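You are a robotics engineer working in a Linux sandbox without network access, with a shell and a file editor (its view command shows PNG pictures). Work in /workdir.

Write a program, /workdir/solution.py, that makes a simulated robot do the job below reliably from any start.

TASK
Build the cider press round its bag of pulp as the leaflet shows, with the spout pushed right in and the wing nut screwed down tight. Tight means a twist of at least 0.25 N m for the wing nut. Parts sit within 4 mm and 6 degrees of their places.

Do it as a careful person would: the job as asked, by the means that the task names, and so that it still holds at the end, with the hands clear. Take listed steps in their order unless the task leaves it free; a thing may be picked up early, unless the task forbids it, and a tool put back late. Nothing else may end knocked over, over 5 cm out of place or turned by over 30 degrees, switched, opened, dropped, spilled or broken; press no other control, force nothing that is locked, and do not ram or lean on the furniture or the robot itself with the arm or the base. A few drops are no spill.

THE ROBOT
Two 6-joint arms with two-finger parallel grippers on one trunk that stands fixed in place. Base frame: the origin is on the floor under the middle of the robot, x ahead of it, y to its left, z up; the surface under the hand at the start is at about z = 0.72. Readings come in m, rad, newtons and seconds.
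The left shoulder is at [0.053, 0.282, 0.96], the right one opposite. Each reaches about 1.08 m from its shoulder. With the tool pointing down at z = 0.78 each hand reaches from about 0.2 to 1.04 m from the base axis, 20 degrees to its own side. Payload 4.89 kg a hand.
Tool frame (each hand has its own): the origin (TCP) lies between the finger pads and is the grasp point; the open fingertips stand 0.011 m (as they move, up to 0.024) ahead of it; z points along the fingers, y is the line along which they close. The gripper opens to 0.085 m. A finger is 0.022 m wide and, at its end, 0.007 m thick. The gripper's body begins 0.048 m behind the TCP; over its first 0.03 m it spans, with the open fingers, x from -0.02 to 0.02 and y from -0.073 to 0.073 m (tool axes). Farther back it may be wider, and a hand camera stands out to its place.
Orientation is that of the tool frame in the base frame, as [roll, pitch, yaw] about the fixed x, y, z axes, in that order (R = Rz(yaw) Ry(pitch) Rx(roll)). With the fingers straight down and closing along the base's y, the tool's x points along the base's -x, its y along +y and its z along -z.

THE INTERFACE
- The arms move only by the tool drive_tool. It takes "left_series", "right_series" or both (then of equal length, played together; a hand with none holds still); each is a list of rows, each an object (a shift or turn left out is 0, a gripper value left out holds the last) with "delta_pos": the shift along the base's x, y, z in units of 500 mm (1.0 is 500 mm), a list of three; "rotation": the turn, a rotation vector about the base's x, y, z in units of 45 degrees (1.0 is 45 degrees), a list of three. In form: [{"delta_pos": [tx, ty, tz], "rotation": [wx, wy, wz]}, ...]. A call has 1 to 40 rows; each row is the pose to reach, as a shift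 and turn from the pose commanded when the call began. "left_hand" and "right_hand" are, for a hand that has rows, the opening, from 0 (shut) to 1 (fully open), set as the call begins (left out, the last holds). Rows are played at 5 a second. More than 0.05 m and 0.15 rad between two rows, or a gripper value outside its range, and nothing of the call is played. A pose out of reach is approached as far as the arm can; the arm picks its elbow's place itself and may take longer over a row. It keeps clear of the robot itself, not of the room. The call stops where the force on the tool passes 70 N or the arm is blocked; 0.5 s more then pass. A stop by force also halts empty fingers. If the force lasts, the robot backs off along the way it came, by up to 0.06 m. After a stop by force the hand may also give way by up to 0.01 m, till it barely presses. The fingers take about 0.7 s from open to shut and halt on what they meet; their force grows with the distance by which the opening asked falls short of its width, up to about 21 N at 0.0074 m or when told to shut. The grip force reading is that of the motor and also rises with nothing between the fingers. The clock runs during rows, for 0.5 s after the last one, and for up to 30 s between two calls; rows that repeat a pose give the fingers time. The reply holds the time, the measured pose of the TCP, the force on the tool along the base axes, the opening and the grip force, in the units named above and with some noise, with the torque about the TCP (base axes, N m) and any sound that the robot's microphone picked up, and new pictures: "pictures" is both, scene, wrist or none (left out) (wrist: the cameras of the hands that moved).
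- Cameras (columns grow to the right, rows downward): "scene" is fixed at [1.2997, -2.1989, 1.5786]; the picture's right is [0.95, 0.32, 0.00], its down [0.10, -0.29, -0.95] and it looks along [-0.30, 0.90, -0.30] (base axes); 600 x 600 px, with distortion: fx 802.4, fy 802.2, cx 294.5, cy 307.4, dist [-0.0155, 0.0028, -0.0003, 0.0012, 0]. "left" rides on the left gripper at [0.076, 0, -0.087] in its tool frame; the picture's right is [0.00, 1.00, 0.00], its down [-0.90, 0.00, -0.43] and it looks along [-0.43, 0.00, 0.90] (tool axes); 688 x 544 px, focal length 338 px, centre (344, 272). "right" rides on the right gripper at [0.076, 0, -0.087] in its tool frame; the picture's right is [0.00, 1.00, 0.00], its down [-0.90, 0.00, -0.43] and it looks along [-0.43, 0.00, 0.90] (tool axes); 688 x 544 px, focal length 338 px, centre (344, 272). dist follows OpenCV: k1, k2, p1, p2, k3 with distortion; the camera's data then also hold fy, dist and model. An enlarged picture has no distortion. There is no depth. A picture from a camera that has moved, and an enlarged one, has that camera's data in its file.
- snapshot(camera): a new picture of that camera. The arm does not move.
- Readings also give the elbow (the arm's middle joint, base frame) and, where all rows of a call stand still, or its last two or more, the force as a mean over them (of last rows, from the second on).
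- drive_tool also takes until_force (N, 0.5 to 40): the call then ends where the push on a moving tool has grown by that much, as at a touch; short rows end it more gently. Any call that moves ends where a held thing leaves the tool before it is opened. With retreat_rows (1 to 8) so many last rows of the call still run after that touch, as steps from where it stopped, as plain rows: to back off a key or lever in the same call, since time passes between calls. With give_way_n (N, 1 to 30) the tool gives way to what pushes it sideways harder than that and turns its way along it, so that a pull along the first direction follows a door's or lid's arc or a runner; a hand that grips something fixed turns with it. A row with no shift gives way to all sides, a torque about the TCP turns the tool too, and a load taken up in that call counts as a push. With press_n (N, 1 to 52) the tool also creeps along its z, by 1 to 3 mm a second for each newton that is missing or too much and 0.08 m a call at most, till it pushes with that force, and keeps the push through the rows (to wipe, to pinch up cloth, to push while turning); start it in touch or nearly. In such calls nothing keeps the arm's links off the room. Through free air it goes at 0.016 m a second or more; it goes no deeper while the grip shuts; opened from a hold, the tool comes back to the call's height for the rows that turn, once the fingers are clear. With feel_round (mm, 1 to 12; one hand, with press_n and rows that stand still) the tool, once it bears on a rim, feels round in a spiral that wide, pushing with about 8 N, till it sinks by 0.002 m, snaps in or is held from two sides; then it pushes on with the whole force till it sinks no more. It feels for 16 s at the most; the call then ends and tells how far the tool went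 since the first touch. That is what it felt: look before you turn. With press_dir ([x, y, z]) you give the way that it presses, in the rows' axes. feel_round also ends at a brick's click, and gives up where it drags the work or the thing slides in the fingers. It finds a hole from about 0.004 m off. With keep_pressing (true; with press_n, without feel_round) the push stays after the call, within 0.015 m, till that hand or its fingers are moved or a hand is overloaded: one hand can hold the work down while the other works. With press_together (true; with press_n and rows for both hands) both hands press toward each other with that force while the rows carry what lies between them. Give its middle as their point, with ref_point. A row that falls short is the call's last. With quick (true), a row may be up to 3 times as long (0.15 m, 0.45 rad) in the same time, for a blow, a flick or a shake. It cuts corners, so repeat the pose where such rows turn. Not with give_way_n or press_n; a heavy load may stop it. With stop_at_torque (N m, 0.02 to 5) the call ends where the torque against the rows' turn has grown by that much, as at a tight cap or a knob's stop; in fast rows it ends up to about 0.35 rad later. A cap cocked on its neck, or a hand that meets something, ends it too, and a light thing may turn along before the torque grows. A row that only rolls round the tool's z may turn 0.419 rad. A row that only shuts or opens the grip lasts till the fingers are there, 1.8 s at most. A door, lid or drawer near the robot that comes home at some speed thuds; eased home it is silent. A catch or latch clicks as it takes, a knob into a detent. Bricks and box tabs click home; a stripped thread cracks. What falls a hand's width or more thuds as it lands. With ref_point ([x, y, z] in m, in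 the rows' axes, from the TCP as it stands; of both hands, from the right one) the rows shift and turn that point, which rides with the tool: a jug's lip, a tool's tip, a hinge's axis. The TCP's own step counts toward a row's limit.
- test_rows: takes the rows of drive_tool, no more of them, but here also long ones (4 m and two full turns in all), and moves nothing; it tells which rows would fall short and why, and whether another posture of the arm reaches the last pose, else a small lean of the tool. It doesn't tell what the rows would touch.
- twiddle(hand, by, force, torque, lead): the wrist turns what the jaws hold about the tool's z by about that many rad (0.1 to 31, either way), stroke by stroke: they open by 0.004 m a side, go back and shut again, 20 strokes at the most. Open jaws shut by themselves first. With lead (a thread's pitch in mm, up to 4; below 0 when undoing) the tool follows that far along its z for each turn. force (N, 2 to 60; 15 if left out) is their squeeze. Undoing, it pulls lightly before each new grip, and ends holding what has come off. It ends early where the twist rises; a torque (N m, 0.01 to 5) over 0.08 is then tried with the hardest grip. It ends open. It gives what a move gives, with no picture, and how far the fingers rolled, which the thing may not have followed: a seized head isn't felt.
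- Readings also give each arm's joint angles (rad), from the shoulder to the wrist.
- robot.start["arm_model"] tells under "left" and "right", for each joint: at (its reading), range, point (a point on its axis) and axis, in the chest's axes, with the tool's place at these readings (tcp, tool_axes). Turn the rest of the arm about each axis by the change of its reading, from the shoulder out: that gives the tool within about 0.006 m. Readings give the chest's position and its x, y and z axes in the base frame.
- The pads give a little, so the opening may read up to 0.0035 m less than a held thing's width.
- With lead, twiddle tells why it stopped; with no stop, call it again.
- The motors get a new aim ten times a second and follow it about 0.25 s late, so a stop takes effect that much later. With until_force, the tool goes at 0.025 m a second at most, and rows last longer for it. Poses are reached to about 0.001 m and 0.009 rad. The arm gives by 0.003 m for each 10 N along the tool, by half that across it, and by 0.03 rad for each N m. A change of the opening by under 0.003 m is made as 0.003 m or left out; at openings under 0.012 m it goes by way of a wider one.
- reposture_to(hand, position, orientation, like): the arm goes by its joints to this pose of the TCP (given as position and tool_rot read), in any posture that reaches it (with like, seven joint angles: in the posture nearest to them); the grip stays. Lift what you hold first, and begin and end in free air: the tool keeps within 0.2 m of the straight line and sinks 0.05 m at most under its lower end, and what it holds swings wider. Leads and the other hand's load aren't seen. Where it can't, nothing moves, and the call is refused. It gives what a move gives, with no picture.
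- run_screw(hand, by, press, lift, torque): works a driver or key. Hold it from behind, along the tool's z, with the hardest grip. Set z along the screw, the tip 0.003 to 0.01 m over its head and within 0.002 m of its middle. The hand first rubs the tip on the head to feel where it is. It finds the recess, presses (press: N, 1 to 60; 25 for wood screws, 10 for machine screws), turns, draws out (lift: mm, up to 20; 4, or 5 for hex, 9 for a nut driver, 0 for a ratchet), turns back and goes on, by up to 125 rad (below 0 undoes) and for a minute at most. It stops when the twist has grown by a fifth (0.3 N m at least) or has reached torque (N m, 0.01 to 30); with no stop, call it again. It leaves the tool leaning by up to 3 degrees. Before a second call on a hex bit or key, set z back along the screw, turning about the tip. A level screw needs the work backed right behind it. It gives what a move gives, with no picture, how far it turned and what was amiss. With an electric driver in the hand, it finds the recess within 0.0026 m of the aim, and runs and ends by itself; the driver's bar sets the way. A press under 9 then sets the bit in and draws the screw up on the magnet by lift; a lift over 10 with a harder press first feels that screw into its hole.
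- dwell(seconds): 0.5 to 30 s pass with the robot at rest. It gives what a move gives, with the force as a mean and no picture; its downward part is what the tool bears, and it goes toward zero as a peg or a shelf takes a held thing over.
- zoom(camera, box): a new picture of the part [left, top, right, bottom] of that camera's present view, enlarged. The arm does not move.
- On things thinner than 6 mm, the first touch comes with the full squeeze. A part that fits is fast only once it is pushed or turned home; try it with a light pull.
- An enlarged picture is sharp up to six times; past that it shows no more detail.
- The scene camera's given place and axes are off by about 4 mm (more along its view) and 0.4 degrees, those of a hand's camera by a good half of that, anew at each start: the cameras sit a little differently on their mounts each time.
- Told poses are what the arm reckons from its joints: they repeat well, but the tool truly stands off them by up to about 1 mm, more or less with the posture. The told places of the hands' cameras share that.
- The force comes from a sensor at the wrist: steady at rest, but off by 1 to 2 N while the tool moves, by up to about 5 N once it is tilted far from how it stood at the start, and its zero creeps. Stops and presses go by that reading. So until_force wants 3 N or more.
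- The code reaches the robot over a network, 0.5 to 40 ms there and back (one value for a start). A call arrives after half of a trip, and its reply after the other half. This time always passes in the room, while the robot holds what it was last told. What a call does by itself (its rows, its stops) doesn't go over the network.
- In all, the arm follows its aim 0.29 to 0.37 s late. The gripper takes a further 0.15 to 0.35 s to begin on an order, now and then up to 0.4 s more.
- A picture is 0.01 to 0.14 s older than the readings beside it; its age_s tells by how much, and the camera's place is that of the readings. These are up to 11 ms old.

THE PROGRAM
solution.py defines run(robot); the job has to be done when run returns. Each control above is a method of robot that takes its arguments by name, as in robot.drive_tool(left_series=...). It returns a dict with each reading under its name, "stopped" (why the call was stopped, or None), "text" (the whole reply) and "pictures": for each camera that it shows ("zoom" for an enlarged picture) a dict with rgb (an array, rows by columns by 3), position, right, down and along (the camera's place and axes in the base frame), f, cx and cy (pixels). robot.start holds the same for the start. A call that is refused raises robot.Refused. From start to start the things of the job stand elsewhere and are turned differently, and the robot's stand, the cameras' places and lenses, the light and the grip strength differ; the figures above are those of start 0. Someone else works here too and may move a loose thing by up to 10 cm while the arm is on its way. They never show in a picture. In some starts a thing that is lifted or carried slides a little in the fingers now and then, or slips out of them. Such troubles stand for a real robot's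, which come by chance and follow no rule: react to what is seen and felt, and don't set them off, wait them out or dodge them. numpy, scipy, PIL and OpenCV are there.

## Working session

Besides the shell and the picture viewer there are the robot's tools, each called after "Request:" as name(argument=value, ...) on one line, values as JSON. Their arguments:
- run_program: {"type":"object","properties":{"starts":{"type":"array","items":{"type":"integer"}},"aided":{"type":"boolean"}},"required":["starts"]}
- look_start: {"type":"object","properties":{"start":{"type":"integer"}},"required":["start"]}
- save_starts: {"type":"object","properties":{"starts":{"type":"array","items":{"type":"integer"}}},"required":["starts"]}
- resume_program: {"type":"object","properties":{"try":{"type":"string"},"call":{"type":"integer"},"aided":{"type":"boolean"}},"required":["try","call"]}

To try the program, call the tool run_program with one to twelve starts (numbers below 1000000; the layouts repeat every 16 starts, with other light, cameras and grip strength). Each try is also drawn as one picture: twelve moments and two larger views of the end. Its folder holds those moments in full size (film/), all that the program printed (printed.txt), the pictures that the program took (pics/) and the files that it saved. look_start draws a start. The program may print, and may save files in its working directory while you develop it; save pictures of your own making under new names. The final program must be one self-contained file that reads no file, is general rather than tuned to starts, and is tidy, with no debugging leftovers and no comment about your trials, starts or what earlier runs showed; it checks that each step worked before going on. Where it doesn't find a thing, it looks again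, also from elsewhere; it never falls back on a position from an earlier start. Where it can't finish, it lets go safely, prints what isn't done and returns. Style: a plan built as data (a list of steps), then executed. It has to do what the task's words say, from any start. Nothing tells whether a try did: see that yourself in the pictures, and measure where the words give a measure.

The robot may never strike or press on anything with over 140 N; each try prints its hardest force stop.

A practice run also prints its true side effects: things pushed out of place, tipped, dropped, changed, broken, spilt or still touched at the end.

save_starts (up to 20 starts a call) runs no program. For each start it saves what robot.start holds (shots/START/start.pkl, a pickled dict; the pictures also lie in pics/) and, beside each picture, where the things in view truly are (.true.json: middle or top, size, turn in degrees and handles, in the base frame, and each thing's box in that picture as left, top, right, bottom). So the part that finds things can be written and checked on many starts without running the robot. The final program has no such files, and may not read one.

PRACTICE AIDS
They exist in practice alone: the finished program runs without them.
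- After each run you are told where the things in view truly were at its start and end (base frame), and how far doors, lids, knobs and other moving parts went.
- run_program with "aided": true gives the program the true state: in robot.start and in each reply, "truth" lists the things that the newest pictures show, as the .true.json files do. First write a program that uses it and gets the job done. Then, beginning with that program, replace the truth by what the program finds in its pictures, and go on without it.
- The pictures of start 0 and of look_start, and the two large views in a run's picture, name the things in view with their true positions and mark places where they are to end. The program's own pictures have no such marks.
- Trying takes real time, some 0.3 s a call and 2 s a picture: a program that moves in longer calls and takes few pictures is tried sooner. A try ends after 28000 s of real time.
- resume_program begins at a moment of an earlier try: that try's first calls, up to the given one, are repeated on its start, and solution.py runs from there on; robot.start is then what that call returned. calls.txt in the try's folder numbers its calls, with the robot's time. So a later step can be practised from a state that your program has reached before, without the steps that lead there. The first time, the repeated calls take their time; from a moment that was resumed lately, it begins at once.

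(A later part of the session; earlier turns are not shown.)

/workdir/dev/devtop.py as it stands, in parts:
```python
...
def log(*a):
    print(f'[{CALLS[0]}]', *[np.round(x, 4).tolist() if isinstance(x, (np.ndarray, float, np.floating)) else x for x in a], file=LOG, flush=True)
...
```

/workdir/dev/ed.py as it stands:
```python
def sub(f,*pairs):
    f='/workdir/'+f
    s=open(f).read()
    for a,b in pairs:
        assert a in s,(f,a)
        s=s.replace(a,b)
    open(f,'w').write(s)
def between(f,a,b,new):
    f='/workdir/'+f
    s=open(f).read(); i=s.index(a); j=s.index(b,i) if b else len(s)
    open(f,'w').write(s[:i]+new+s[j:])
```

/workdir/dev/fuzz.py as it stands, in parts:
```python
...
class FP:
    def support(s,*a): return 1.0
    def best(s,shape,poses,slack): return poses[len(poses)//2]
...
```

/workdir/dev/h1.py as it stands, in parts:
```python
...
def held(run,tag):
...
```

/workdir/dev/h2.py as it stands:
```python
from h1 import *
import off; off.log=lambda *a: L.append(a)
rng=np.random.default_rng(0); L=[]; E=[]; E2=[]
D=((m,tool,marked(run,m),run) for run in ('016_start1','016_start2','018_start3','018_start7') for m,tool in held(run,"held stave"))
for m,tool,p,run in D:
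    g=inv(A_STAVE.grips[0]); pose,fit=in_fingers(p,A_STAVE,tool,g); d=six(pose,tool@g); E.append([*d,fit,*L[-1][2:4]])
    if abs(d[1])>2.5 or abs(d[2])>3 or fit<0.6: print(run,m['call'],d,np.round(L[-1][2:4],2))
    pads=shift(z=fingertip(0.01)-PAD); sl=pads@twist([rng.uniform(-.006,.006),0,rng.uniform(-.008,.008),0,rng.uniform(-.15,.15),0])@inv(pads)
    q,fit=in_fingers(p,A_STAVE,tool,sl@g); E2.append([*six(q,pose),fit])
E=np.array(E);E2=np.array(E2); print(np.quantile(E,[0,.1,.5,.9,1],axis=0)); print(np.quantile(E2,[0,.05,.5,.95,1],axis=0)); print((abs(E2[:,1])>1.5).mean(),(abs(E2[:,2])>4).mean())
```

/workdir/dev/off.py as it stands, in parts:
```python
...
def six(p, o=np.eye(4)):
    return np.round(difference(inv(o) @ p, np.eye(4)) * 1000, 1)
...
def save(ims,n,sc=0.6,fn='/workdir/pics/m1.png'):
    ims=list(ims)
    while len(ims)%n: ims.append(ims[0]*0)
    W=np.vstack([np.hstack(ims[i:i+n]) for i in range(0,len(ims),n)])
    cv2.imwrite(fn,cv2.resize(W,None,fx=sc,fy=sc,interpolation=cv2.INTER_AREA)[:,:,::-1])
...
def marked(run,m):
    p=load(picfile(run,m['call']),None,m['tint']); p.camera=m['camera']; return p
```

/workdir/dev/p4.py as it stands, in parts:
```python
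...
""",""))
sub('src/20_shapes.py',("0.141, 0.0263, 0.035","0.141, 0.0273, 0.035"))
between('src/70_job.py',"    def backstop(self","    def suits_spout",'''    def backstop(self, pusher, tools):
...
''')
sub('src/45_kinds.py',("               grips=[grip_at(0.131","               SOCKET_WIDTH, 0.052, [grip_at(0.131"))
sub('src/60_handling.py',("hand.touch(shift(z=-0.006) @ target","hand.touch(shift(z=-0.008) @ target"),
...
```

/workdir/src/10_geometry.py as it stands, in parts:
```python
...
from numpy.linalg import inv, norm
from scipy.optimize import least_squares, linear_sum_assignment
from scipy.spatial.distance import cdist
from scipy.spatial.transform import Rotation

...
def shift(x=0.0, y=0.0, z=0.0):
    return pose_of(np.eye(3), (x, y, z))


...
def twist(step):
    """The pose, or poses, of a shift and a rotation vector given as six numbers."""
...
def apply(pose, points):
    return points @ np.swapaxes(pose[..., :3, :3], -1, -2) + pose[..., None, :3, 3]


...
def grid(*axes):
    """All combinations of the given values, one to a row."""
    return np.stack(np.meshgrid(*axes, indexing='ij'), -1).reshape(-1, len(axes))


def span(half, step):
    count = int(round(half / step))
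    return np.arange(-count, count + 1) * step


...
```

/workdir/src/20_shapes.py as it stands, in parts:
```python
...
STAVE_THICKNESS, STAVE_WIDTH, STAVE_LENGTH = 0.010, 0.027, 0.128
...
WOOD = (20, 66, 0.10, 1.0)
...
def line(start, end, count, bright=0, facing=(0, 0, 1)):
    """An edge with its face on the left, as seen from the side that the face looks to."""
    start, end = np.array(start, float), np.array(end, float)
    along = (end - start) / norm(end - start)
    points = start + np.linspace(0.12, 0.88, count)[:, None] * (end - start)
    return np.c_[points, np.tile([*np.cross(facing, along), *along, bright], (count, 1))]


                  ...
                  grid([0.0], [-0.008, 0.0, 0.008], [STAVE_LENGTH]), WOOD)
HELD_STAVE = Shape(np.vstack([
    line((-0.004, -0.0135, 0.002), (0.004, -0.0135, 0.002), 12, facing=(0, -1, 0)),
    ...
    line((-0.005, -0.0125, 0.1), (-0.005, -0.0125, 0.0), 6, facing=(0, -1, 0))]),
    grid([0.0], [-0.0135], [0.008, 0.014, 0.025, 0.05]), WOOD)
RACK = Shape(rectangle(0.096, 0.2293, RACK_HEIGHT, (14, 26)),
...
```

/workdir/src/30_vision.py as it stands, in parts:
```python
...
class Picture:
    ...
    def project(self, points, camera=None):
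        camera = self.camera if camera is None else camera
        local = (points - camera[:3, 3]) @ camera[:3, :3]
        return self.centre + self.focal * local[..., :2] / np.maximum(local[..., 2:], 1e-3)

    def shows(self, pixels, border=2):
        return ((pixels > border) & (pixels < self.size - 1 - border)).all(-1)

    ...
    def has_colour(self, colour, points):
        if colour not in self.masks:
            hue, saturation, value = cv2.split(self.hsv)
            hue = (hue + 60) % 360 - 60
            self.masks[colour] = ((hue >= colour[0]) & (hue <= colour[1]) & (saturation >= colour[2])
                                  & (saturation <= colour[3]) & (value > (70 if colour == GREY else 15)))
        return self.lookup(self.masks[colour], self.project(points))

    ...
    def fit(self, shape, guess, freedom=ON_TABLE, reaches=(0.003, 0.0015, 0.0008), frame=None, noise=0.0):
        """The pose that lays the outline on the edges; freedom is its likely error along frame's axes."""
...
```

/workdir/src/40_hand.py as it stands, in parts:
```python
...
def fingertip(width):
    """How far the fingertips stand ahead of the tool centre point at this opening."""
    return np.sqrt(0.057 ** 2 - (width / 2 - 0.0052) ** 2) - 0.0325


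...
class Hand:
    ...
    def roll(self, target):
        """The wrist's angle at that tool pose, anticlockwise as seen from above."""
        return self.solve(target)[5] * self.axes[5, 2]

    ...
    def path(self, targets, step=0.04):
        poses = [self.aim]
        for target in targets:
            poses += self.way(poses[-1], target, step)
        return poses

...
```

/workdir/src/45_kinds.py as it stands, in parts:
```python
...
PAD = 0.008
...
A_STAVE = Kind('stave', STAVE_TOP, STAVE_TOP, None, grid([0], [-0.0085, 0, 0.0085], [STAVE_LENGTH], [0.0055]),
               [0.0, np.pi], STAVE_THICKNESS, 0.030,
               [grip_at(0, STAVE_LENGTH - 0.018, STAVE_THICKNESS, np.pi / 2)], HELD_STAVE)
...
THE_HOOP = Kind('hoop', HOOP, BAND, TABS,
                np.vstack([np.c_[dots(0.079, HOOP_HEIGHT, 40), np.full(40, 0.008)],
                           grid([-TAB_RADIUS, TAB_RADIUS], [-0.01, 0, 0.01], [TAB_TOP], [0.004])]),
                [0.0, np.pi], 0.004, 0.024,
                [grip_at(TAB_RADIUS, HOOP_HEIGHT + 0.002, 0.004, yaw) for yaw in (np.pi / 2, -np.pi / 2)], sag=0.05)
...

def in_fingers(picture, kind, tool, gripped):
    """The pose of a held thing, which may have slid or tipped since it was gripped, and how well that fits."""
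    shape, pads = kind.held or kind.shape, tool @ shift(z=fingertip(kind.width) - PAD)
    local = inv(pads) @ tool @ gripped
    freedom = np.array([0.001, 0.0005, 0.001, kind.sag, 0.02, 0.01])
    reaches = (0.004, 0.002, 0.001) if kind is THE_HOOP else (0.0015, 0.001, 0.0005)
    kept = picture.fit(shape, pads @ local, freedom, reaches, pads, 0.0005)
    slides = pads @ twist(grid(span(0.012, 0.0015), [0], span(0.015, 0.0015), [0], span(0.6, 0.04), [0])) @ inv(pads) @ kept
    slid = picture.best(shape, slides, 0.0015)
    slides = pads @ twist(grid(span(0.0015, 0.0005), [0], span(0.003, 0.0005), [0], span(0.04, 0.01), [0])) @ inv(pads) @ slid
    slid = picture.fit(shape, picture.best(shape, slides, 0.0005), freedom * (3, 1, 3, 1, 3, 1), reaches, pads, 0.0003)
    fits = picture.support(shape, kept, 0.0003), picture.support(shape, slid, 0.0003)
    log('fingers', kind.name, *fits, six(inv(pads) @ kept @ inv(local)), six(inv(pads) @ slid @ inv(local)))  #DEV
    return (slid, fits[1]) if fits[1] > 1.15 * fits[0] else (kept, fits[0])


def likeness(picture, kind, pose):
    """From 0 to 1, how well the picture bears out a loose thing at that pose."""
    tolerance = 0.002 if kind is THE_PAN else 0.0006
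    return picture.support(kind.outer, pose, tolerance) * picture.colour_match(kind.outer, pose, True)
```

```bash
cd /workdir && python - <<'E'
import sys; sys.path.insert(0,'dev')
from ed import *
sub('src/10_geometry.py',("from scipy.optimize import least_squares, linear_sum_assignment\n","from scipy.optimize import least_squares, linear_sum_assignment\nfrom scipy.signal import find_peaks\n"))
between('src/45_kinds.py',"def in_fingers(","def likeness",'''def slid_stave(picture, pads, pose):
    """The pose of a held stave, from the angles at which the camera sees its foot and the ends of its top."""
    eye = (inv(pads) @ picture.camera)[:3, 3] * (1, 0, 1)
    rays = np.arange(0.0, 1.0, 0.002)
    middle = eye + 0.2 * np.c_[-np.sin(rays), 0 * rays, np.cos(rays)]
    pixels = picture.project(apply(pads, middle[:, None] + grid([0], span(0.002, 0.0005), [0])))
    profile = np.sqrt(cv2.remap(picture.image, pixels.astype(np.float32), None, cv2.INTER_LINEAR).mean(1))
    change = np.roll(profile, -2, 0) - np.roll(profile, 2, 0)
    borders = find_peaks(norm(change, axis=1), 0.7, prominence=0.4)[0]
    wood = np.cumsum(picture.has_colour(WOOD, apply(pads, middle)))
    if len(borders) < 3:
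        return pose
    side = np.diff(wood[borders[:-1]]).argmax()
    near = borders[side + 1] + change[borders[side + 1]:][:18].sum(1).argmin()
    far = next((border for border in borders if border > near + 50), near + 75)
    corners = apply(inv(pads) @ pose, STAVE_CORNERS)

    def slide(trial):
        return twist([0.002 * trial[0], 0, 0.004 * trial[1], 0, 0.05 * trial[2], 0])

    def errors(trial):
        x, _, z = (apply(slide(trial), corners) - eye).T
        return np.concatenate([(np.arctan2(-x, z) - rays[[borders[side], near, far]]) / (0.001, 0.002, 0.004), trial])

    log('stave rays', rays[[borders[side], near, far]], errors(np.zeros(3))[:3] * (1, 2, 4))  #DEV
    return pads @ slide(least_squares(errors, np.zeros(3)).x) @ inv(pads) @ pose


def in_fingers(picture, kind, tool, gripped):
    """The pose of a held thing, which may have slid or tipped since it was gripped, and how well that fits."""
    shape, pads = kind.held or kind.shape, tool @ shift(z=fingertip(kind.width) - PAD)
    freedom = np.array([0.001, 0.0005, 0.001, kind.sag, 0.02, 0.01])
    reaches = (0.004, 0.002, 0.001) if kind is THE_HOOP else (0.0015, 0.001, 0.0005)
    if kind is A_STAVE:
        pose = slid_stave(picture, pads, tool @ gripped)
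        pose = picture.fit(shape, pose, freedom * (0.01, 1, 0.01, 1, 0.01, 0.1), reaches[1:], pads, 0.0005)
        log('fingers', kind.name, picture.support(shape, pose, 0.0006), 0.0, *[six(inv(pads) @ pose @ inv(tool @ gripped) @ pads)] * 2)  #DEV
        return pose, picture.support(shape, pose, 0.0006)
    slid = kept = picture.fit(shape, tool @ gripped, freedom, reaches, pads, 0.0005)
    for reach, step, tip, tip_step in ((0.015, 0.0015, 0.6, 0.04), (0.0025, 0.0005, 0.04, 0.01)):
        slides = twist(grid(span(reach, step), [0], span(reach, step), [0], span(tip, tip_step), [0]))
        slid = picture.best(shape, pads @ slides @ inv(pads) @ slid, step)
    slid = picture.fit(shape, slid, freedom * (3, 1, 3, 1, 3, 1), reaches, pads, 0.0003)
    fits = picture.support(shape, kept, 0.0003), picture.support(shape, slid, 0.0003)
    log('fingers', kind.name, *fits, *[six(inv(pads) @ pose @ inv(tool @ gripped) @ pads) for pose in (kept, slid)])  #DEV
    return (slid, fits[1]) if fits[1] > 1.15 * fits[0] else (kept, fits[0])


''')
sub('src/20_shapes.py',("HELD_STAVE = ","STAVE_CORNERS = np.array([(0, -0.0135, 0.002), (0, -0.0115, STAVE_LENGTH), (0, 0.0117, STAVE_LENGTH)])\nHELD_STAVE = "),
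("grid([0.0], [-0.0135], [0.008, 0.014, 0.025, 0.05]), WOOD)","STAVE_TOP.faces, WOOD)"))
E
cd dev; sed -i 's/E.append(\[\*d,fit,\*L\[-1\]\[2:4\]\])/E.append([*d,fit,*L[-2][2]])/; s/np.round(L\[-1\]\[2:4\],2))/round(fit,2),L[-2][1:])/' h2.py; time python h2.py
```

```text
016_start1 107 [  0.1   1.6  -5.7 -12.5  -0.3  -0. ] 0.46 (array([0.276, 0.6  , 0.732]), array([-0.512,  2.36 , 21.069]))
016_start1 109 [ 0.   0.5 -3.4 -9.8 -0.   0. ] 0.74 (array([0.274, 0.6  , 0.74 ]), array([ 1.488,  2.36 , 13.069]))
016_start1 123 [  0.2   2.5  -5.2 -12.   -0.5  -0. ] 0.63 (array([0.28 , 0.608, 0.738]), array([-4.512, -5.64 , 15.069]))
016_start1 125 [  0.3  -0.2 -11.  -61.4  -0.6  -0. ] 0.57 (array([0.264, 0.61 , 0.714]), array([11.488, -7.64 , 39.069]))
016_start1 131 [ -0.2  -3.3  -2.2 -42.8  -0.1  -0. ] 0.54 (array([0.26 , 0.61 , 0.746]), array([15.488, -7.64 ,  7.069]))
016_start1 151 [-0.   2.3 -4.5 -3.7 -0.2 -0. ] 0.8 (array([0.28 , 0.602, 0.738]), array([-4.512,  0.36 , 15.069]))
016_start1 154 [ 0.1  2.2 -3.9 -2.2 -0.4  0. ] 0.72 (array([0.28 , 0.602, 0.74 ]), array([-4.512,  0.36 , 13.069]))
016_start1 169 [ -0.2   1.9  -4.9 -12.7   0.4   0. ] 0.65 (array([0.278, 0.606, 0.738]), array([-2.512, -3.64 , 15.069]))
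016_start1 187 [ 0.7  1.  -3.4 -9.2 -0.9  0. ] 0.48 (array([0.268, 0.578, 0.716]), array([-0.735, -1.734, 10.621]))
016_start1 189 [  0.6   2.4  -6.9 -18.5  -0.9   0. ] 0.65 (array([0.27 , 0.582, 0.706]), array([-2.735, -5.734, 20.621]))
016_start1 205 [  0.7   2.5 -10.9 -23.   -1.3  -0. ] 0.41 (array([0.266, 0.57 , 0.686]), array([ 1.265,  6.266, 40.621]))
016_start1 219 [  0.4   1.8  -4.5 -16.8  -0.7   0. ] 0.37 (array([0.27 , 0.586, 0.716]), array([-2.735, -9.734, 10.621]))
016_start1 222 [  0.7   2.2  -4.3 -14.6  -1.1   0. ] 0.63 (array([0.272, 0.588, 0.718]), array([ -4.735, -11.734,   8.621]))
016_start1 240 [  0.7   2.9  -6.7 -12.1  -1.1   0. ] 0.8 (array([0.272, 0.58 , 0.706]), array([-4.735, -3.734, 20.621]))
016_start1 255 [  0.3   1.9  -5.1 -15.5  -0.8   0. ] 0.54 (array([0.278, 0.608, 0.738]), array([-2.512, -5.64 , 15.069]))
016_start1 273 [ -0.1   2.2  -4.3 -11.7   0.2  -0. ] 0.67 (array([0.28 , 0.61 , 0.742]), array([-4.512, -7.64 , 11.069]))
016_start1 275 [ -0.    2.7  -7.9 -19.    0.4   0. ] 0.83 (array([0.278, 0.604, 0.726]), array([-2.512, -1.64 , 27.069]))
016_start1 289 [  0.    2.   -5.2 -11.5  -0.1   0. ] 0.72 (array([0.278, 0.604, 0.736]), array([-2.512, -1.64 , 17.069]))
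016_start1 291 [  0.    2.2  -6.1 -11.8  -0.    0. ] 0.52 (array([0.278, 0.602, 0.732]), array([-2.512,  0.36 , 21.069]))
016_start1 305 [ -0.    0.5  -3.3 -13.8   0.   -0. ] 0.7 (array([0.274, 0.604, 0.742]), array([ 1.488, -1.64 , 11.069]))
016_start1 321 [-0.4 10.5 -6.6 38.7  0.7 -0. ] 0.46 (array([0.31 , 0.61 , 0.738]), array([-34.512,  -7.64 ,  15.069]))
016_start1 323 [-0.   3.  -5.3 -8.5 -0.  -0. ] 0.59 (array([0.282, 0.608, 0.738]), array([-6.512, -5.64 , 15.069]))
016_start1 337 [  0.1   1.4  -5.2 -21.8  -0.2  -0. ] 0.65 (array([0.276, 0.61 , 0.738]), array([-0.512, -7.64 , 15.069]))
016_start1 340 [  0.1   1.8  -4.6 -14.   -0.5  -0. ] 0.59 (array([0.278, 0.608, 0.74 ]), array([-2.512, -5.64 , 13.069]))
016_start2 96 [ -0.3  -0.2  -5.6 -15.8   0.5  -0. ] 0.54 (array([0.262, 0.576, 0.714]), array([ 6.663, 11.205, 25.539]))
016_start2 112 [ -0.1  -0.5  -4.2 -10.    0.1  -0. ] 0.74 (array([0.262, 0.574, 0.718]), array([ 6.663, 13.205, 21.539]))
016_start2 114 [ -0.    0.6  -6.6 -12.6  -0.1   0. ] 0.76 (array([0.264, 0.574, 0.71 ]), array([ 4.663, 13.205, 29.539]))
016_start2 128 [  0.1   0.3  -5.7 -16.4  -0.4   0. ] 0.76 (array([0.264, 0.58 , 0.716]), array([ 4.663,  7.205, 23.539]))
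016_start2 130 [  0.1   0.   -6.8 -33.9  -0.1  -0. ] 0.59 (array([0.262, 0.59 , 0.716]), array([ 6.663, -2.795, 23.539]))
016_start2 146 [ 0.   0.8 -3.8 -6.1 -0.1 -0. ] 0.74 (array([0.268, 0.582, 0.724]), array([ 0.663,  5.205, 15.539]))
016_start2 160 [-0.   0.6 -4.7 -5.9 -0.2 -0. ] 0.72 (array([0.266, 0.576, 0.718]), array([ 2.663, 11.205, 21.539]))
016_start2 162 [-0.   0.5 -4.4 -3.1 -0.1 -0. ] 0.63 (array([0.266, 0.574, 0.718]), array([ 2.663, 13.205, 21.539]))
016_start2 179 [ -0.5   2.6  -8.1 -18.7   1.1   0. ] 0.65 (array([0.272, 0.592, 0.716]), array([-2.048, -0.677, 27.707]))
016_start2 193 [  0.3   3.1 -12.  -35.   -0.4  -0. ] 0.39 (array([0.27 , 0.594, 0.702]), array([-0.048, -2.677, 41.707]))
016_start2 195 [  0.2   2.1  -6.3 -18.4  -0.6   0. ] 0.7 (array([0.272, 0.596, 0.724]), array([-2.048, -4.677, 19.707]))
016_start2 212 [-0.1  1.7 -2.5 -0.2  0.2 -0. ] 0.48 (array([0.274, 0.592, 0.736]), array([-4.048, -0.677,  7.707]))
016_start2 230 [-0.1  1.9 -3.6 -7.3  0.3 -0. ] 0.59 (array([0.274, 0.596, 0.734]), array([-4.048, -4.677,  9.707]))
016_start2 251 [-0.2  2.1 -4.3 -4.8  0.3 -0. ] 0.72 (array([0.274, 0.592, 0.73 ]), array([-4.048, -0.677, 13.707]))
016_start2 272 [ -0.1   1.6  -6.2 -21.9   0.4   0. ] 0.72 (array([0.27 , 0.596, 0.724]), array([-0.048, -4.677, 19.707]))
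016_start2 289 [-0.3  1.8 -3.1 -5.7  0.9 -0. ] 0.76 (array([0.274, 0.596, 0.736]), array([-4.048, -4.677,  7.707]))
016_start2 304 [ -0.1  -0.6  -4.1 -18.1  -0.   -0. ] 0.72 (array([0.262, 0.582, 0.722]), array([ 6.663,  5.205, 17.539]))
016_start2 306 [ -0.1  -0.9  -6.8 -28.7   0.2  -0. ] 0.52 (array([0.258, 0.578, 0.71 ]), array([10.663,  9.205, 29.539]))
016_start2 320 [ -0.2  -0.   -4.5 -17.4   0.4  -0. ] 0.61 (array([0.264, 0.584, 0.722]), array([ 4.663,  3.205, 17.539]))
016_start2 322 [ -0.3  -0.1  -3.9 -11.8   0.6  -0. ] 0.87 (array([0.264, 0.58 , 0.722]), array([ 4.663,  7.205, 17.539]))
016_start2 328 [ -0.3  -0.3  -3.4 -10.3   0.6  -0. ] 0.89 (array([0.264, 0.58 , 0.724]), array([ 4.663,  7.205, 15.539]))
018_start3 94 [ -0.4   1.6  -6.  -12.6   0.7  -0. ] 0.65 (array([0.272, 0.602, 0.738]), array([-0.267,  3.896, 22.706]))
018_start3 96 [ -0.4   1.5  -5.6 -13.8   0.9  -0. ] 0.63 (array([0.272, 0.604, 0.74 ]), array([-0.267,  1.896, 20.706]))
018_start3 110 [ -0.4   1.   -5.5 -17.2   0.7  -0. ] 0.83 (array([0.27 , 0.604, 0.74 ]), array([ 1.733,  1.896, 20.706]))
018_start3 126 [-0.5  3.9 -5.3  7.6  1.3 -0. ] 0.5 (array([0.282, 0.602, 0.742]), array([-10.267,   3.896,  18.706]))
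018_start3 128 [ -0.4   1.5  -7.4 -14.    1.   -0. ] 0.7 (array([0.27 , 0.596, 0.73 ]), array([ 1.733,  9.896, 30.706]))
018_start3 134 [ -0.2   2.7 -10.  -15.2   0.5   0. ] 0.5 (array([0.272, 0.594, 0.72 ]), array([-0.267, 11.896, 40.706]))
018_start3 148 [-0.5  1.3 -4.6 -6.7  0.7 -0. ] 0.67 (array([0.272, 0.6  , 0.742]), array([-0.267,  5.896, 18.706]))
018_start3 150 [-0.8 -0.4  0.1  3.   1.3 -0. ] 0.54 (array([0.27 , 0.6  , 0.758]), array([1.733, 5.896, 2.706]))
018_start3 164 [-0.3  2.1 -6.1 -9.2  0.5 -0. ] 0.83 (array([0.274, 0.602, 0.738]), array([-2.267,  3.896, 22.706]))
018_start3 166 [-0.7  1.3 -4.8 -9.4  1.2 -0. ] 0.74 (array([0.272, 0.602, 0.742]), array([-0.267,  3.896, 18.706]))
018_start3 180 [-0.5  1.3 -4.6 -6.7  1.  -0. ] 0.72 (array([0.272, 0.6  , 0.742]), array([-0.267,  5.896, 18.706]))
018_start3 182 [ -0.2   2.3  -8.7 -31.    0.6   0. ] 0.61 (array([0.272, 0.612, 0.732]), array([-0.267, -6.104, 28.706]))
018_start3 196 [ -0.2   1.2  -4.5 -10.6   0.5   0. ] 0.83 (array([0.272, 0.604, 0.744]), array([-0.267,  1.896, 16.706]))
018_start3 199 [ -0.2   1.4  -5.1 -12.2   0.3  -0. ] 0.72 (array([0.272, 0.604, 0.742]), array([-0.267,  1.896, 18.706]))
018_start3 213 [ -0.    9.  -12.7  13.5   0.3   0. ] 0.35 (array([0.294, 0.6  , 0.716]), array([-22.267,   5.896,  44.706]))
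018_start3 215 [-0.1  1.6 -5.7 -9.9 -0.1 -0. ] 0.59 (array([0.272, 0.6  , 0.738]), array([-0.267,  5.896, 22.706]))
018_start3 230 [ 0.2 10.6 -1.1 75.5 -0.3  0. ] 0.37 (array([0.314, 0.596, 0.752]), array([-41.01 ,   4.552,   0.876]))
018_start3 232 [-0.  -1.4  0.7 -6.6  0.  -0. ] 0.5 (array([0.268, 0.6  , 0.754]), array([ 4.99 ,  0.552, -1.124]))
018_start3 246 [-0.   0.1  0.6 10.   0.  -0. ] 0.41 (array([0.274, 0.594, 0.752]), array([-1.01 ,  6.552,  0.876]))
018_start3 248 [ -0.    1.8  -6.  -10.1   0.   -0. ] 0.43 (array([0.274, 0.596, 0.73 ]), array([-1.01 ,  4.552, 22.876]))
018_start3 262 [ -0.2  30.1  -3.4 200.3   0.6  -0. ] 0.28 (array([0.386, 0.598, 0.746]), array([-113.01 ,    2.552,    6.876]))
018_start3 264 [ -0.    0.2  -3.7 -17.5   0.   -0. ] 0.54 (array([0.27 , 0.602, 0.74 ]), array([ 2.99 , -1.448, 12.876]))
018_start3 270 [ -0.   -0.5  -3.1 -19.3   0.    0. ] 0.41 (array([0.268, 0.602, 0.742]), array([ 4.99 , -1.448, 10.876]))
018_start3 276 [  0.2   0.1  -3.2 -15.9  -0.3   0. ] 0.54 (array([0.27 , 0.602, 0.742]), array([ 2.99 , -1.448, 10.876]))
018_start3 290 [ 0.4  3.2 -3.8 -6.1 -0.5  0. ] 0.61 (array([0.282, 0.612, 0.746]), array([ -9.01 , -11.448,   6.876]))
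018_start3 292 [ 0.4  2.8 -2.5 -0.2 -0.7  0. ] 0.48 (array([0.282, 0.61 , 0.75 ]), array([-9.01 , -9.448,  2.876]))
018_start3 306 [-0.   6.1  0.2 48.1  0.  -0. ] 0.35 (array([0.298, 0.598, 0.756]), array([-25.01 ,   2.552,  -3.124]))
018_start3 308 [  0.1   3.2 -11.6 -31.5  -0.1   0. ] 0.35 (array([0.274, 0.602, 0.712]), array([-1.01 , -1.448, 40.876]))
018_start3 314 [ -0.    1.3  -3.9 -10.7   0.   -0. ] 0.46 (array([0.274, 0.602, 0.74 ]), array([-1.01 , -1.448, 12.876]))
018_start3 329 [  0.5   3.1  -3.8 -10.   -0.8   0. ] 0.54 (array([0.282, 0.616, 0.748]), array([ -9.01 , -15.448,   4.876]))
018_start3 331 [  1.1   3.1  -7.2 -10.1  -1.4   0. ] 0.43 (array([0.278, 0.6  , 0.728]), array([-5.01 ,  0.552, 24.876]))
018_start7 96 [ -0.5   0.8  -3.7 -18.2   0.9  -0. ] 0.8 (array([0.276, 0.598, 0.728]), array([ 0.504, -6.849,  9.932]))
018_start7 99 [ -0.4   2.1  -8.3 -14.5   0.8  -0. ] 0.78 (array([0.276, 0.584, 0.706]), array([ 0.504,  7.151, 31.932]))
018_start7 105 [-0.5  1.6 -6.3 -7.5  1.1 -0. ] 0.61 (array([0.276, 0.582, 0.712]), array([ 0.504,  9.151, 25.932]))
018_start7 111 [ -0.4   2.4 -11.3 -23.5   0.8   0. ] 0.65 (array([0.274, 0.582, 0.694]), array([ 2.504,  9.151, 43.932]))
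018_start7 117 [ -0.5   1.7 -10.2  -9.1   1.1  -0. ] 0.59 (array([0.272, 0.568, 0.692]), array([ 4.504, 23.151, 45.932]))
018_start7 123 [-0.6  0.9 -7.3 -2.3  1.2 -0. ] 0.74 (array([0.272, 0.568, 0.702]), array([ 4.504, 23.151, 35.932]))
018_start7 129 [-0.7  0.9 -7.   0.5  1.4 -0. ] 0.72 (array([0.272, 0.566, 0.702]), array([ 4.504, 25.151, 35.932]))
018_start7 139 [-0.6  1.1 -9.6 -3.   1.3 -0. ] 0.76 (array([0.27, 0.56, 0.69]), array([ 6.504, 31.151, 47.932]))
018_start7 145 [ -0.2  14.5 -11.8  88.2   0.1  -0. ] 0.3 (array([0.318, 0.558, 0.686]), array([-41.496,  33.151,  51.932]))
018_start7 159 [-0.2  1.3 -3.4 -4.9  0.1 -0. ] 0.65 (array([0.278, 0.59 , 0.726]), array([-1.496,  1.151, 11.932]))
018_start7 161 [-0.1  1.7 -5.1 -9.3  0.1 -0. ] 0.52 (array([0.278, 0.59 , 0.72 ]), array([-1.496,  1.151, 17.932]))
018_start7 175 [-0.3  1.9 -4.  -6.9  0.5 -0. ] 0.72 (array([0.28 , 0.594, 0.726]), array([-3.496, -2.849, 11.932]))
018_start7 177 [-0.3  1.9 -4.  -6.9  0.5 -0. ] 0.87 (array([0.28 , 0.594, 0.726]), array([-3.496, -2.849, 11.932]))
018_start7 191 [-0.3  2.1 -2.9 -4.5  0.5 -0. ] 0.59 (array([0.282, 0.598, 0.732]), array([-5.496, -6.849,  5.932]))
018_start7 193 [-0.8  1.2 -3.3 -9.   1.3 -0. ] 0.41 (array([0.278, 0.594, 0.728]), array([-1.496, -2.849,  9.932]))
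018_start7 207 [-0.3  2.1 -4.6 -8.4  0.4 -0. ] 0.59 (array([0.28 , 0.594, 0.724]), array([-3.496, -2.849, 13.932]))
018_start7 209 [ -0.2   3.4  -9.7 -23.8   0.3  -0. ] 0.76 (array([0.28 , 0.596, 0.706]), array([-3.496, -4.849, 31.932]))
018_start7 225 [-0.3  1.  -5.7 -5.6  0.4 -0. ] 0.74 (array([0.274, 0.578, 0.712]), array([ 2.504, 13.151, 25.932]))
018_start7 257 [ -0.3   0.8  -5.3 -11.    0.4  -0. ] 0.46 (array([0.274, 0.584, 0.716]), array([ 2.504,  7.151, 21.932]))
018_start7 273 [-0.4  0.4 -3.7 -2.5  0.4 -0. ] 0.78 (array([0.274, 0.58 , 0.72 ]), array([ 2.504, 11.151, 17.932]))
018_start7 288 [  0.2   3.5  -6.  -27.5  -0.4  -0. ] 0.72 (array([0.288, 0.632, 0.746]), array([ -8.389, -24.221,  10.515]))
018_start7 290 [ 0.2  3.  -3.7 -7.8 -0.5  0. ] 0.7 (array([0.288, 0.62 , 0.75 ]), array([ -8.389, -12.221,   6.515]))
018_start7 304 [  0.2   4.6  -6.1 -24.4  -0.4  -0. ] 0.48 (array([0.292, 0.636, 0.748]), array([-12.389, -28.221,   8.515]))
018_start7 306 [  0.3   2.6  -2.4 -12.7  -0.6   0. ] 0.89 (array([0.288, 0.628, 0.758]), array([ -8.389, -20.221,  -1.485]))
018_start7 320 [  0.4   5.9  -7.1 -17.4  -0.9  -0. ] 0.63 (array([0.296, 0.634, 0.744]), array([-16.389, -26.221,  12.515]))
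018_start7 322 [  0.4   5.5  -5.5 -13.   -0.9  -0. ] 0.65 (array([0.296, 0.634, 0.75 ]), array([-16.389, -26.221,   6.515]))
018_start7 337 [-0.2  2.2 -5.1 -9.8  0.2 -0. ] 0.72 (array([0.28 , 0.594, 0.722]), array([-3.496, -2.849, 15.932]))
018_start7 339 [-0.3  1.5 -4.2 -9.2  0.3 -0. ] 0.78 (array([0.278, 0.592, 0.724]), array([-1.496, -0.849, 13.932]))
018_start7 353 [-0.4  2.2 -4.7 -0.1  0.3 -0. ] 0.52 (array([0.28 , 0.586, 0.72 ]), array([-3.496,  5.151, 17.932]))
018_start7 356 [-0.4  1.2 -3.1 -2.1  0.5 -0. ] 0.57 (array([0.278, 0.588, 0.726]), array([-1.496,  3.151, 11.932]))
018_start7 362 [ -0.4   1.5  -4.5 -12.    0.8  -0. ] 0.65 (array([0.278, 0.594, 0.724]), array([-1.496, -2.849, 13.932]))
[[  -0.8     -3.3    -12.7    -61.4     -1.4      0.       0.283 -113.01   -28.221   -6.931]
 [  -0.5     -0.23    -8.16   -21.83    -0.63    -0.       0.435   -8.576   -7.64     3.707]
 [  -0.1      1.5     -4.5     -9.6      0.2     -0.       0.652   -1.01     0.36    15.069]
 [   0.33     3.2     -1.57     3.06     0.93     0.       0.811    4.663   11.167   31.932]
 [   1.1     30.1      1.7    200.3      1.4      0.       0.913   15.488   33.151   51.932]]
[[ -0.4    -1.     -4.5   -16.1    -1.      0.      0.152]
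 [ -0.1    -0.9    -3.265 -10.6    -0.3     0.      0.355]
 [ -0.     -0.15    0.45    1.55   -0.     -0.      0.652]
 [  0.1     0.9     2.9    10.765   0.2     0.      0.826]
 [  1.      1.2     3.6    12.1     1.      0.1     0.913]]
0.0 0.0234375
real	0m10.605s
user	0m10.296s
sys	0m0.234s
```

```bash
cd /workdir/dev && cat > h3.py <<'E'
from h1 import *
from scipy.ndimage import median_filter
R=[]
for run in ('016_start1','016_start2','018_start3','018_start7'):
  for m,tool in held(run,'held stave'):
    picture=marked(run,m); pads=tool@shift(z=fingertip(0.01)-PAD)
    eye = (inv(pads) @ picture.camera)[:3, 3] * (1, 0, 1)
    rays = np.arange(0.0, 1.0, 0.002)
    middle = eye + 0.2 * np.c_[-np.sin(rays), 0 * rays, np.cos(rays)]
    pixels = picture.project(apply(pads, middle[:, None] + grid([0], span(0.003, 0.0005), [0])))
    profile = np.sqrt(cv2.remap(picture.image, pixels.astype(np.float32), None, cv2.INTER_LINEAR).mean(1))
    x,_,z=(apply(inv(pads)@tool@inv(A_STAVE.grips[0]),STAVE_CORNERS)-eye).T
    R.append((run,m['call'],profile,np.arctan2(-x,z)))
pickle.dump(R,open('prof.pkl','wb'))
ims=[]
for run,c,profile,nom in R:
    if (run[-6:],c) in [('start3',262),('start3',230),('start3',213),('start3',306),('start1',321),('start1',131),('start7',145),('start7',288),('start1',205),('start2',193),('start7',320),('start3',96)]:
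        change=np.roll(profile,-2,0)-np.roll(profile,2,0); g=norm(change-median_filter(change,(15,1)),axis=1)
        im=np.full((170,700,3),255,np.uint8)
        for a in nom: cv2.line(im,(int((a/0.002-90)*2),0),(int((a/0.002-90)*2),170),(200,200,200),1)
        X=(np.arange(500)-90)*2
        for k,col in enumerate(((255,0,0),(0,160,0),(0,0,255))): cv2.polylines(im,[np.int32(np.c_[X,165-profile[:,k]*10])],False,col,1)
        cv2.polylines(im,[np.int32(np.c_[X,165-np.minimum(g,3)*50])],False,(0,0,0),1); cv2.putText(im,f'{run} {c}',(250,20),0,0.5,(0,0,0),1); ims.append(im)
save(ims,2,1.0)
E
python h3.py
```

```text
(no output)
```

View /workdir/pics/m1.png

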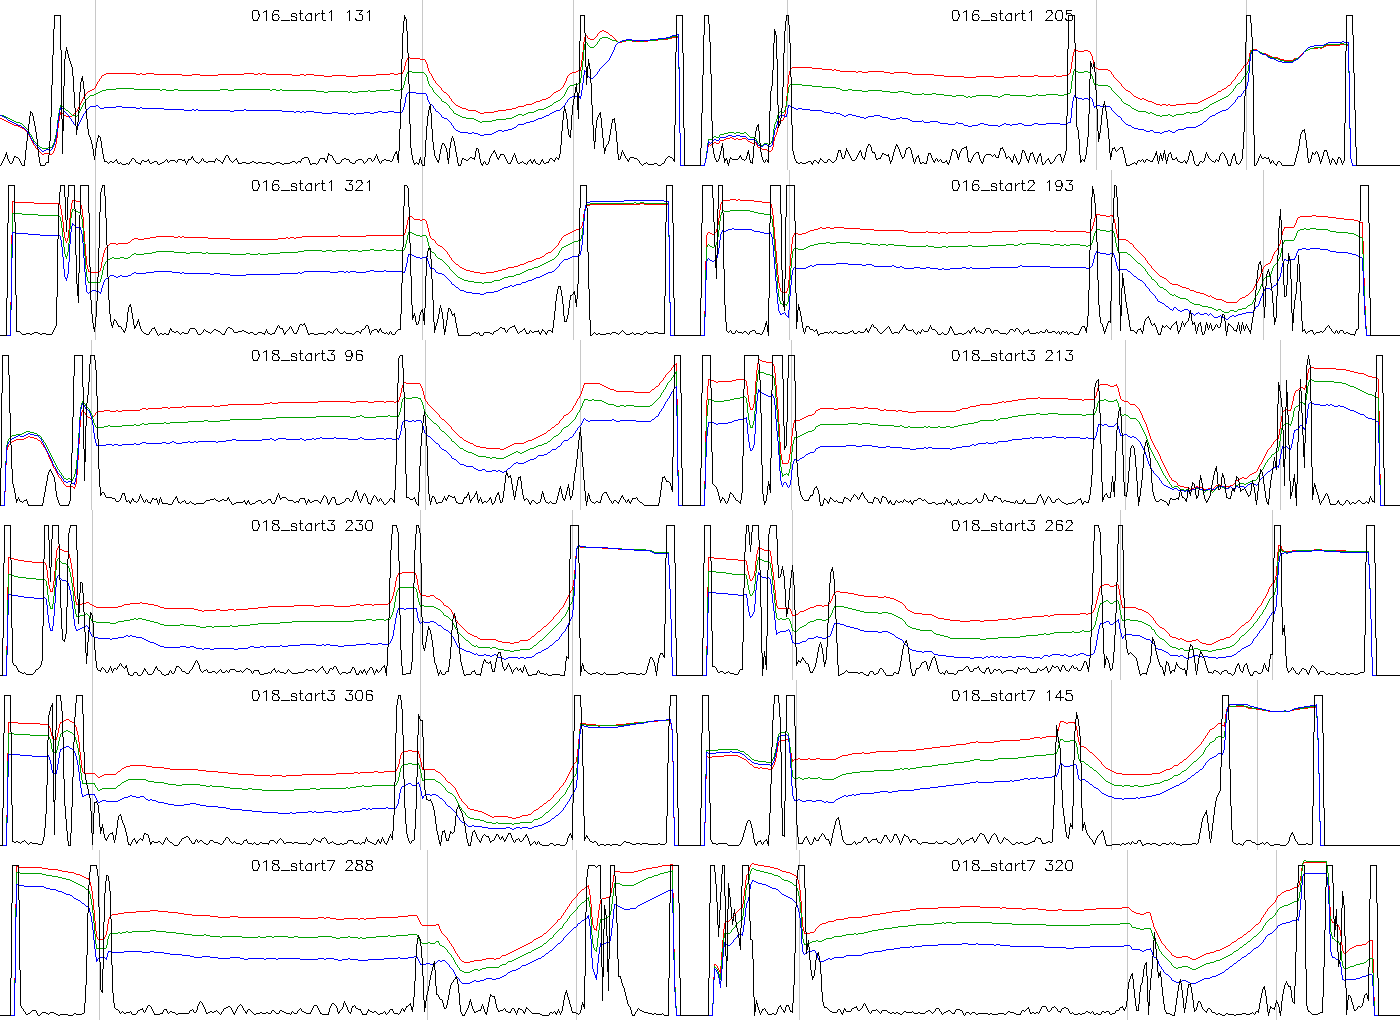

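```bash
cd /workdir && python - <<'E'
import sys; sys.path.insert(0,'dev')
from ed import *
sub('src/10_geometry.py',("from scipy.signal import find_peaks\n",""),("from scipy.optimize","from scipy.ndimage import median_filter\nfrom scipy.optimize"))
between('src/45_kinds.py',"def slid_stave(","def in_fingers",'''def slid_stave(picture, pads, pose):
    """The pose of a held stave, from the edges that cross a line along its middle in the picture."""
    eye = (inv(pads) @ picture.camera)[:3, 3] * (1, 0, 1)
    rays = np.arange(0.0, 1.0, 0.002)
    middle = eye + 0.2 * np.c_[-np.sin(rays), 0 * rays, np.cos(rays)]
    pixels = picture.project(apply(pads, middle[:, None] + grid([0], span(0.003, 0.0005), [0])))
    profile = np.sqrt(cv2.remap(picture.image, pixels.astype(np.float32), None, cv2.INTER_LINEAR).mean(1))
    change = np.roll(profile, -2, 0) - np.roll(profile, 2, 0)
    edge = norm(change - median_filter(change, (15, 1)), axis=1) * picture.shows(pixels[:, 0], 10)
    slides = grid(span(0.008, 0.0004), [0], span(0.012, 0.0008), [0], span(0.3, 0.005), [0])
    corners = apply(twist(slides), apply(inv(pads) @ pose, STAVE_CORNERS)) - eye
    angles = np.arctan2(-corners[..., 0], corners[..., 2])
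    # The narrow side, between the first two corners, has no edge across it.
    crossed = np.interp(angles[:, :2] + (0.01, -0.01), rays, np.cumsum(np.maximum(edge - 1, 0)))
    merit = (np.interp(angles, rays, edge / (edge + 1)) @ (1.5, 1, 1, 1) - np.minimum(np.diff(crossed)[:, 0], 1)
             - 0.12 * np.log1p(norm(slides / (0.001, 1, 0.001, 1, 0.008, 1), axis=1) ** 2))
    return pads @ twist(slides[merit.argmax()]) @ inv(pads) @ pose


''')
sub('src/20_shapes.py',("STAVE_CORNERS = np.array([(0, -0.0135, 0.002), (0, -0.0115, STAVE_LENGTH), (0, 0.0117, STAVE_LENGTH)])",
"STAVE_CORNERS = np.array([(0, -0.0135, 0.002), (0, -0.0135, STAVE_LENGTH - 0.002), (0, -0.0115, STAVE_LENGTH),\n                          (0, 0.012, STAVE_LENGTH)])"))
E
cd dev; cat > h2.py <<'E'
from h1 import *
import off; off.log=lambda *a:None
rng=np.random.default_rng(0); E=[]; E2=[]; n=0
for run in ('016_start1','016_start2','018_start3','018_start7'):
  for m,tool in held(run,"held stave"):
    p=marked(run,m); g=inv(A_STAVE.grips[0]); pose,fit=in_fingers(p,A_STAVE,tool,g); d=six(pose,tool@g); E.append([*d,fit])
    if (abs(d[1])>2 or abs(d[2])>2.5) and n<16: n+=1; print(run,m['call'],d[:4],round(fit,2))
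    pads=shift(z=fingertip(0.01)-PAD); sl=pads@twist([rng.uniform(-.005,.005),0,rng.uniform(-.006,.006),0,rng.uniform(-.15,.15),0])@inv(pads)
    q,fit=in_fingers(p,A_STAVE,tool,sl@g); E2.append([*six(q,pose),fit])
E=np.array(E);E2=np.array(E2); print(np.quantile(E,[0,.1,.5,.9,1],axis=0)); print(np.quantile(E2,[0,.05,.5,.95,1],axis=0)); print((abs(E2[:,1])>1.5).mean(),(abs(E2[:,2])>4).mean())
E
time python h2.py
```

```text
016_start1 125 [  0.1  -2.2   1.6 -15. ] 0.48
016_start1 131 [ -0.1  -4.1   2.4 -25. ] 0.54
016_start1 255 [  0.   -3.6   2.4 -20. ] 0.76
016_start2 306 [-0.3 -2.2  0.8 -5. ] 0.83
018_start3 262 [ 1.  10.3 -3.  60. ] 0.65
018_start3 306 [ -0.   -3.6   1.6 -20. ] 0.46
018_start7 117 [-0.6  0.4 -3.2 10. ] 0.98
018_start7 123 [-0.6  0.4 -3.2 10. ] 0.96
018_start7 129 [-0.7  0.4 -3.2 10. ] 1.0
018_start7 139 [-0.7 -0.2 -5.6  5. ] 0.83
018_start7 145 [-0.6  0.4 -5.6 10. ] 1.0
018_start7 191 [ -0.7  -4.    3.2 -20. ] 0.93
018_start7 207 [ -0.3  -2.6   1.6 -15. ] 0.59
018_start7 322 [0.4 3.8 0.8 5. ] 0.93
[[ -0.9    -4.1    -5.6   -25.     -1.3     0.      0.348]
 [ -0.6    -1.2    -0.8    -5.     -0.8     0.      0.5  ]
 [ -0.3     0.2     0.     -0.      0.25   -0.      0.717]
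 [  0.4     1.      0.8     5.      1.1     0.      0.92 ]
 [  1.     10.3     3.2    60.      1.5     0.      1.   ]]
[[ -0.7   -11.5    -5.1   -62.4    -0.7     0.      0.196]
 [ -0.1    -2.1    -1.43  -12.66   -0.3     0.      0.464]
 [ -0.     -0.1     0.6     1.3     0.      0.      0.761]
 [  0.1     0.765   3.795  11.295   0.3    -0.      1.   ]
 [  0.5     1.4     7.1    20.1     1.2     0.      1.   ]]
0.0859375 0.0625
real	0m38.814s
user	1m1.249s
sys	0m2.302s
```

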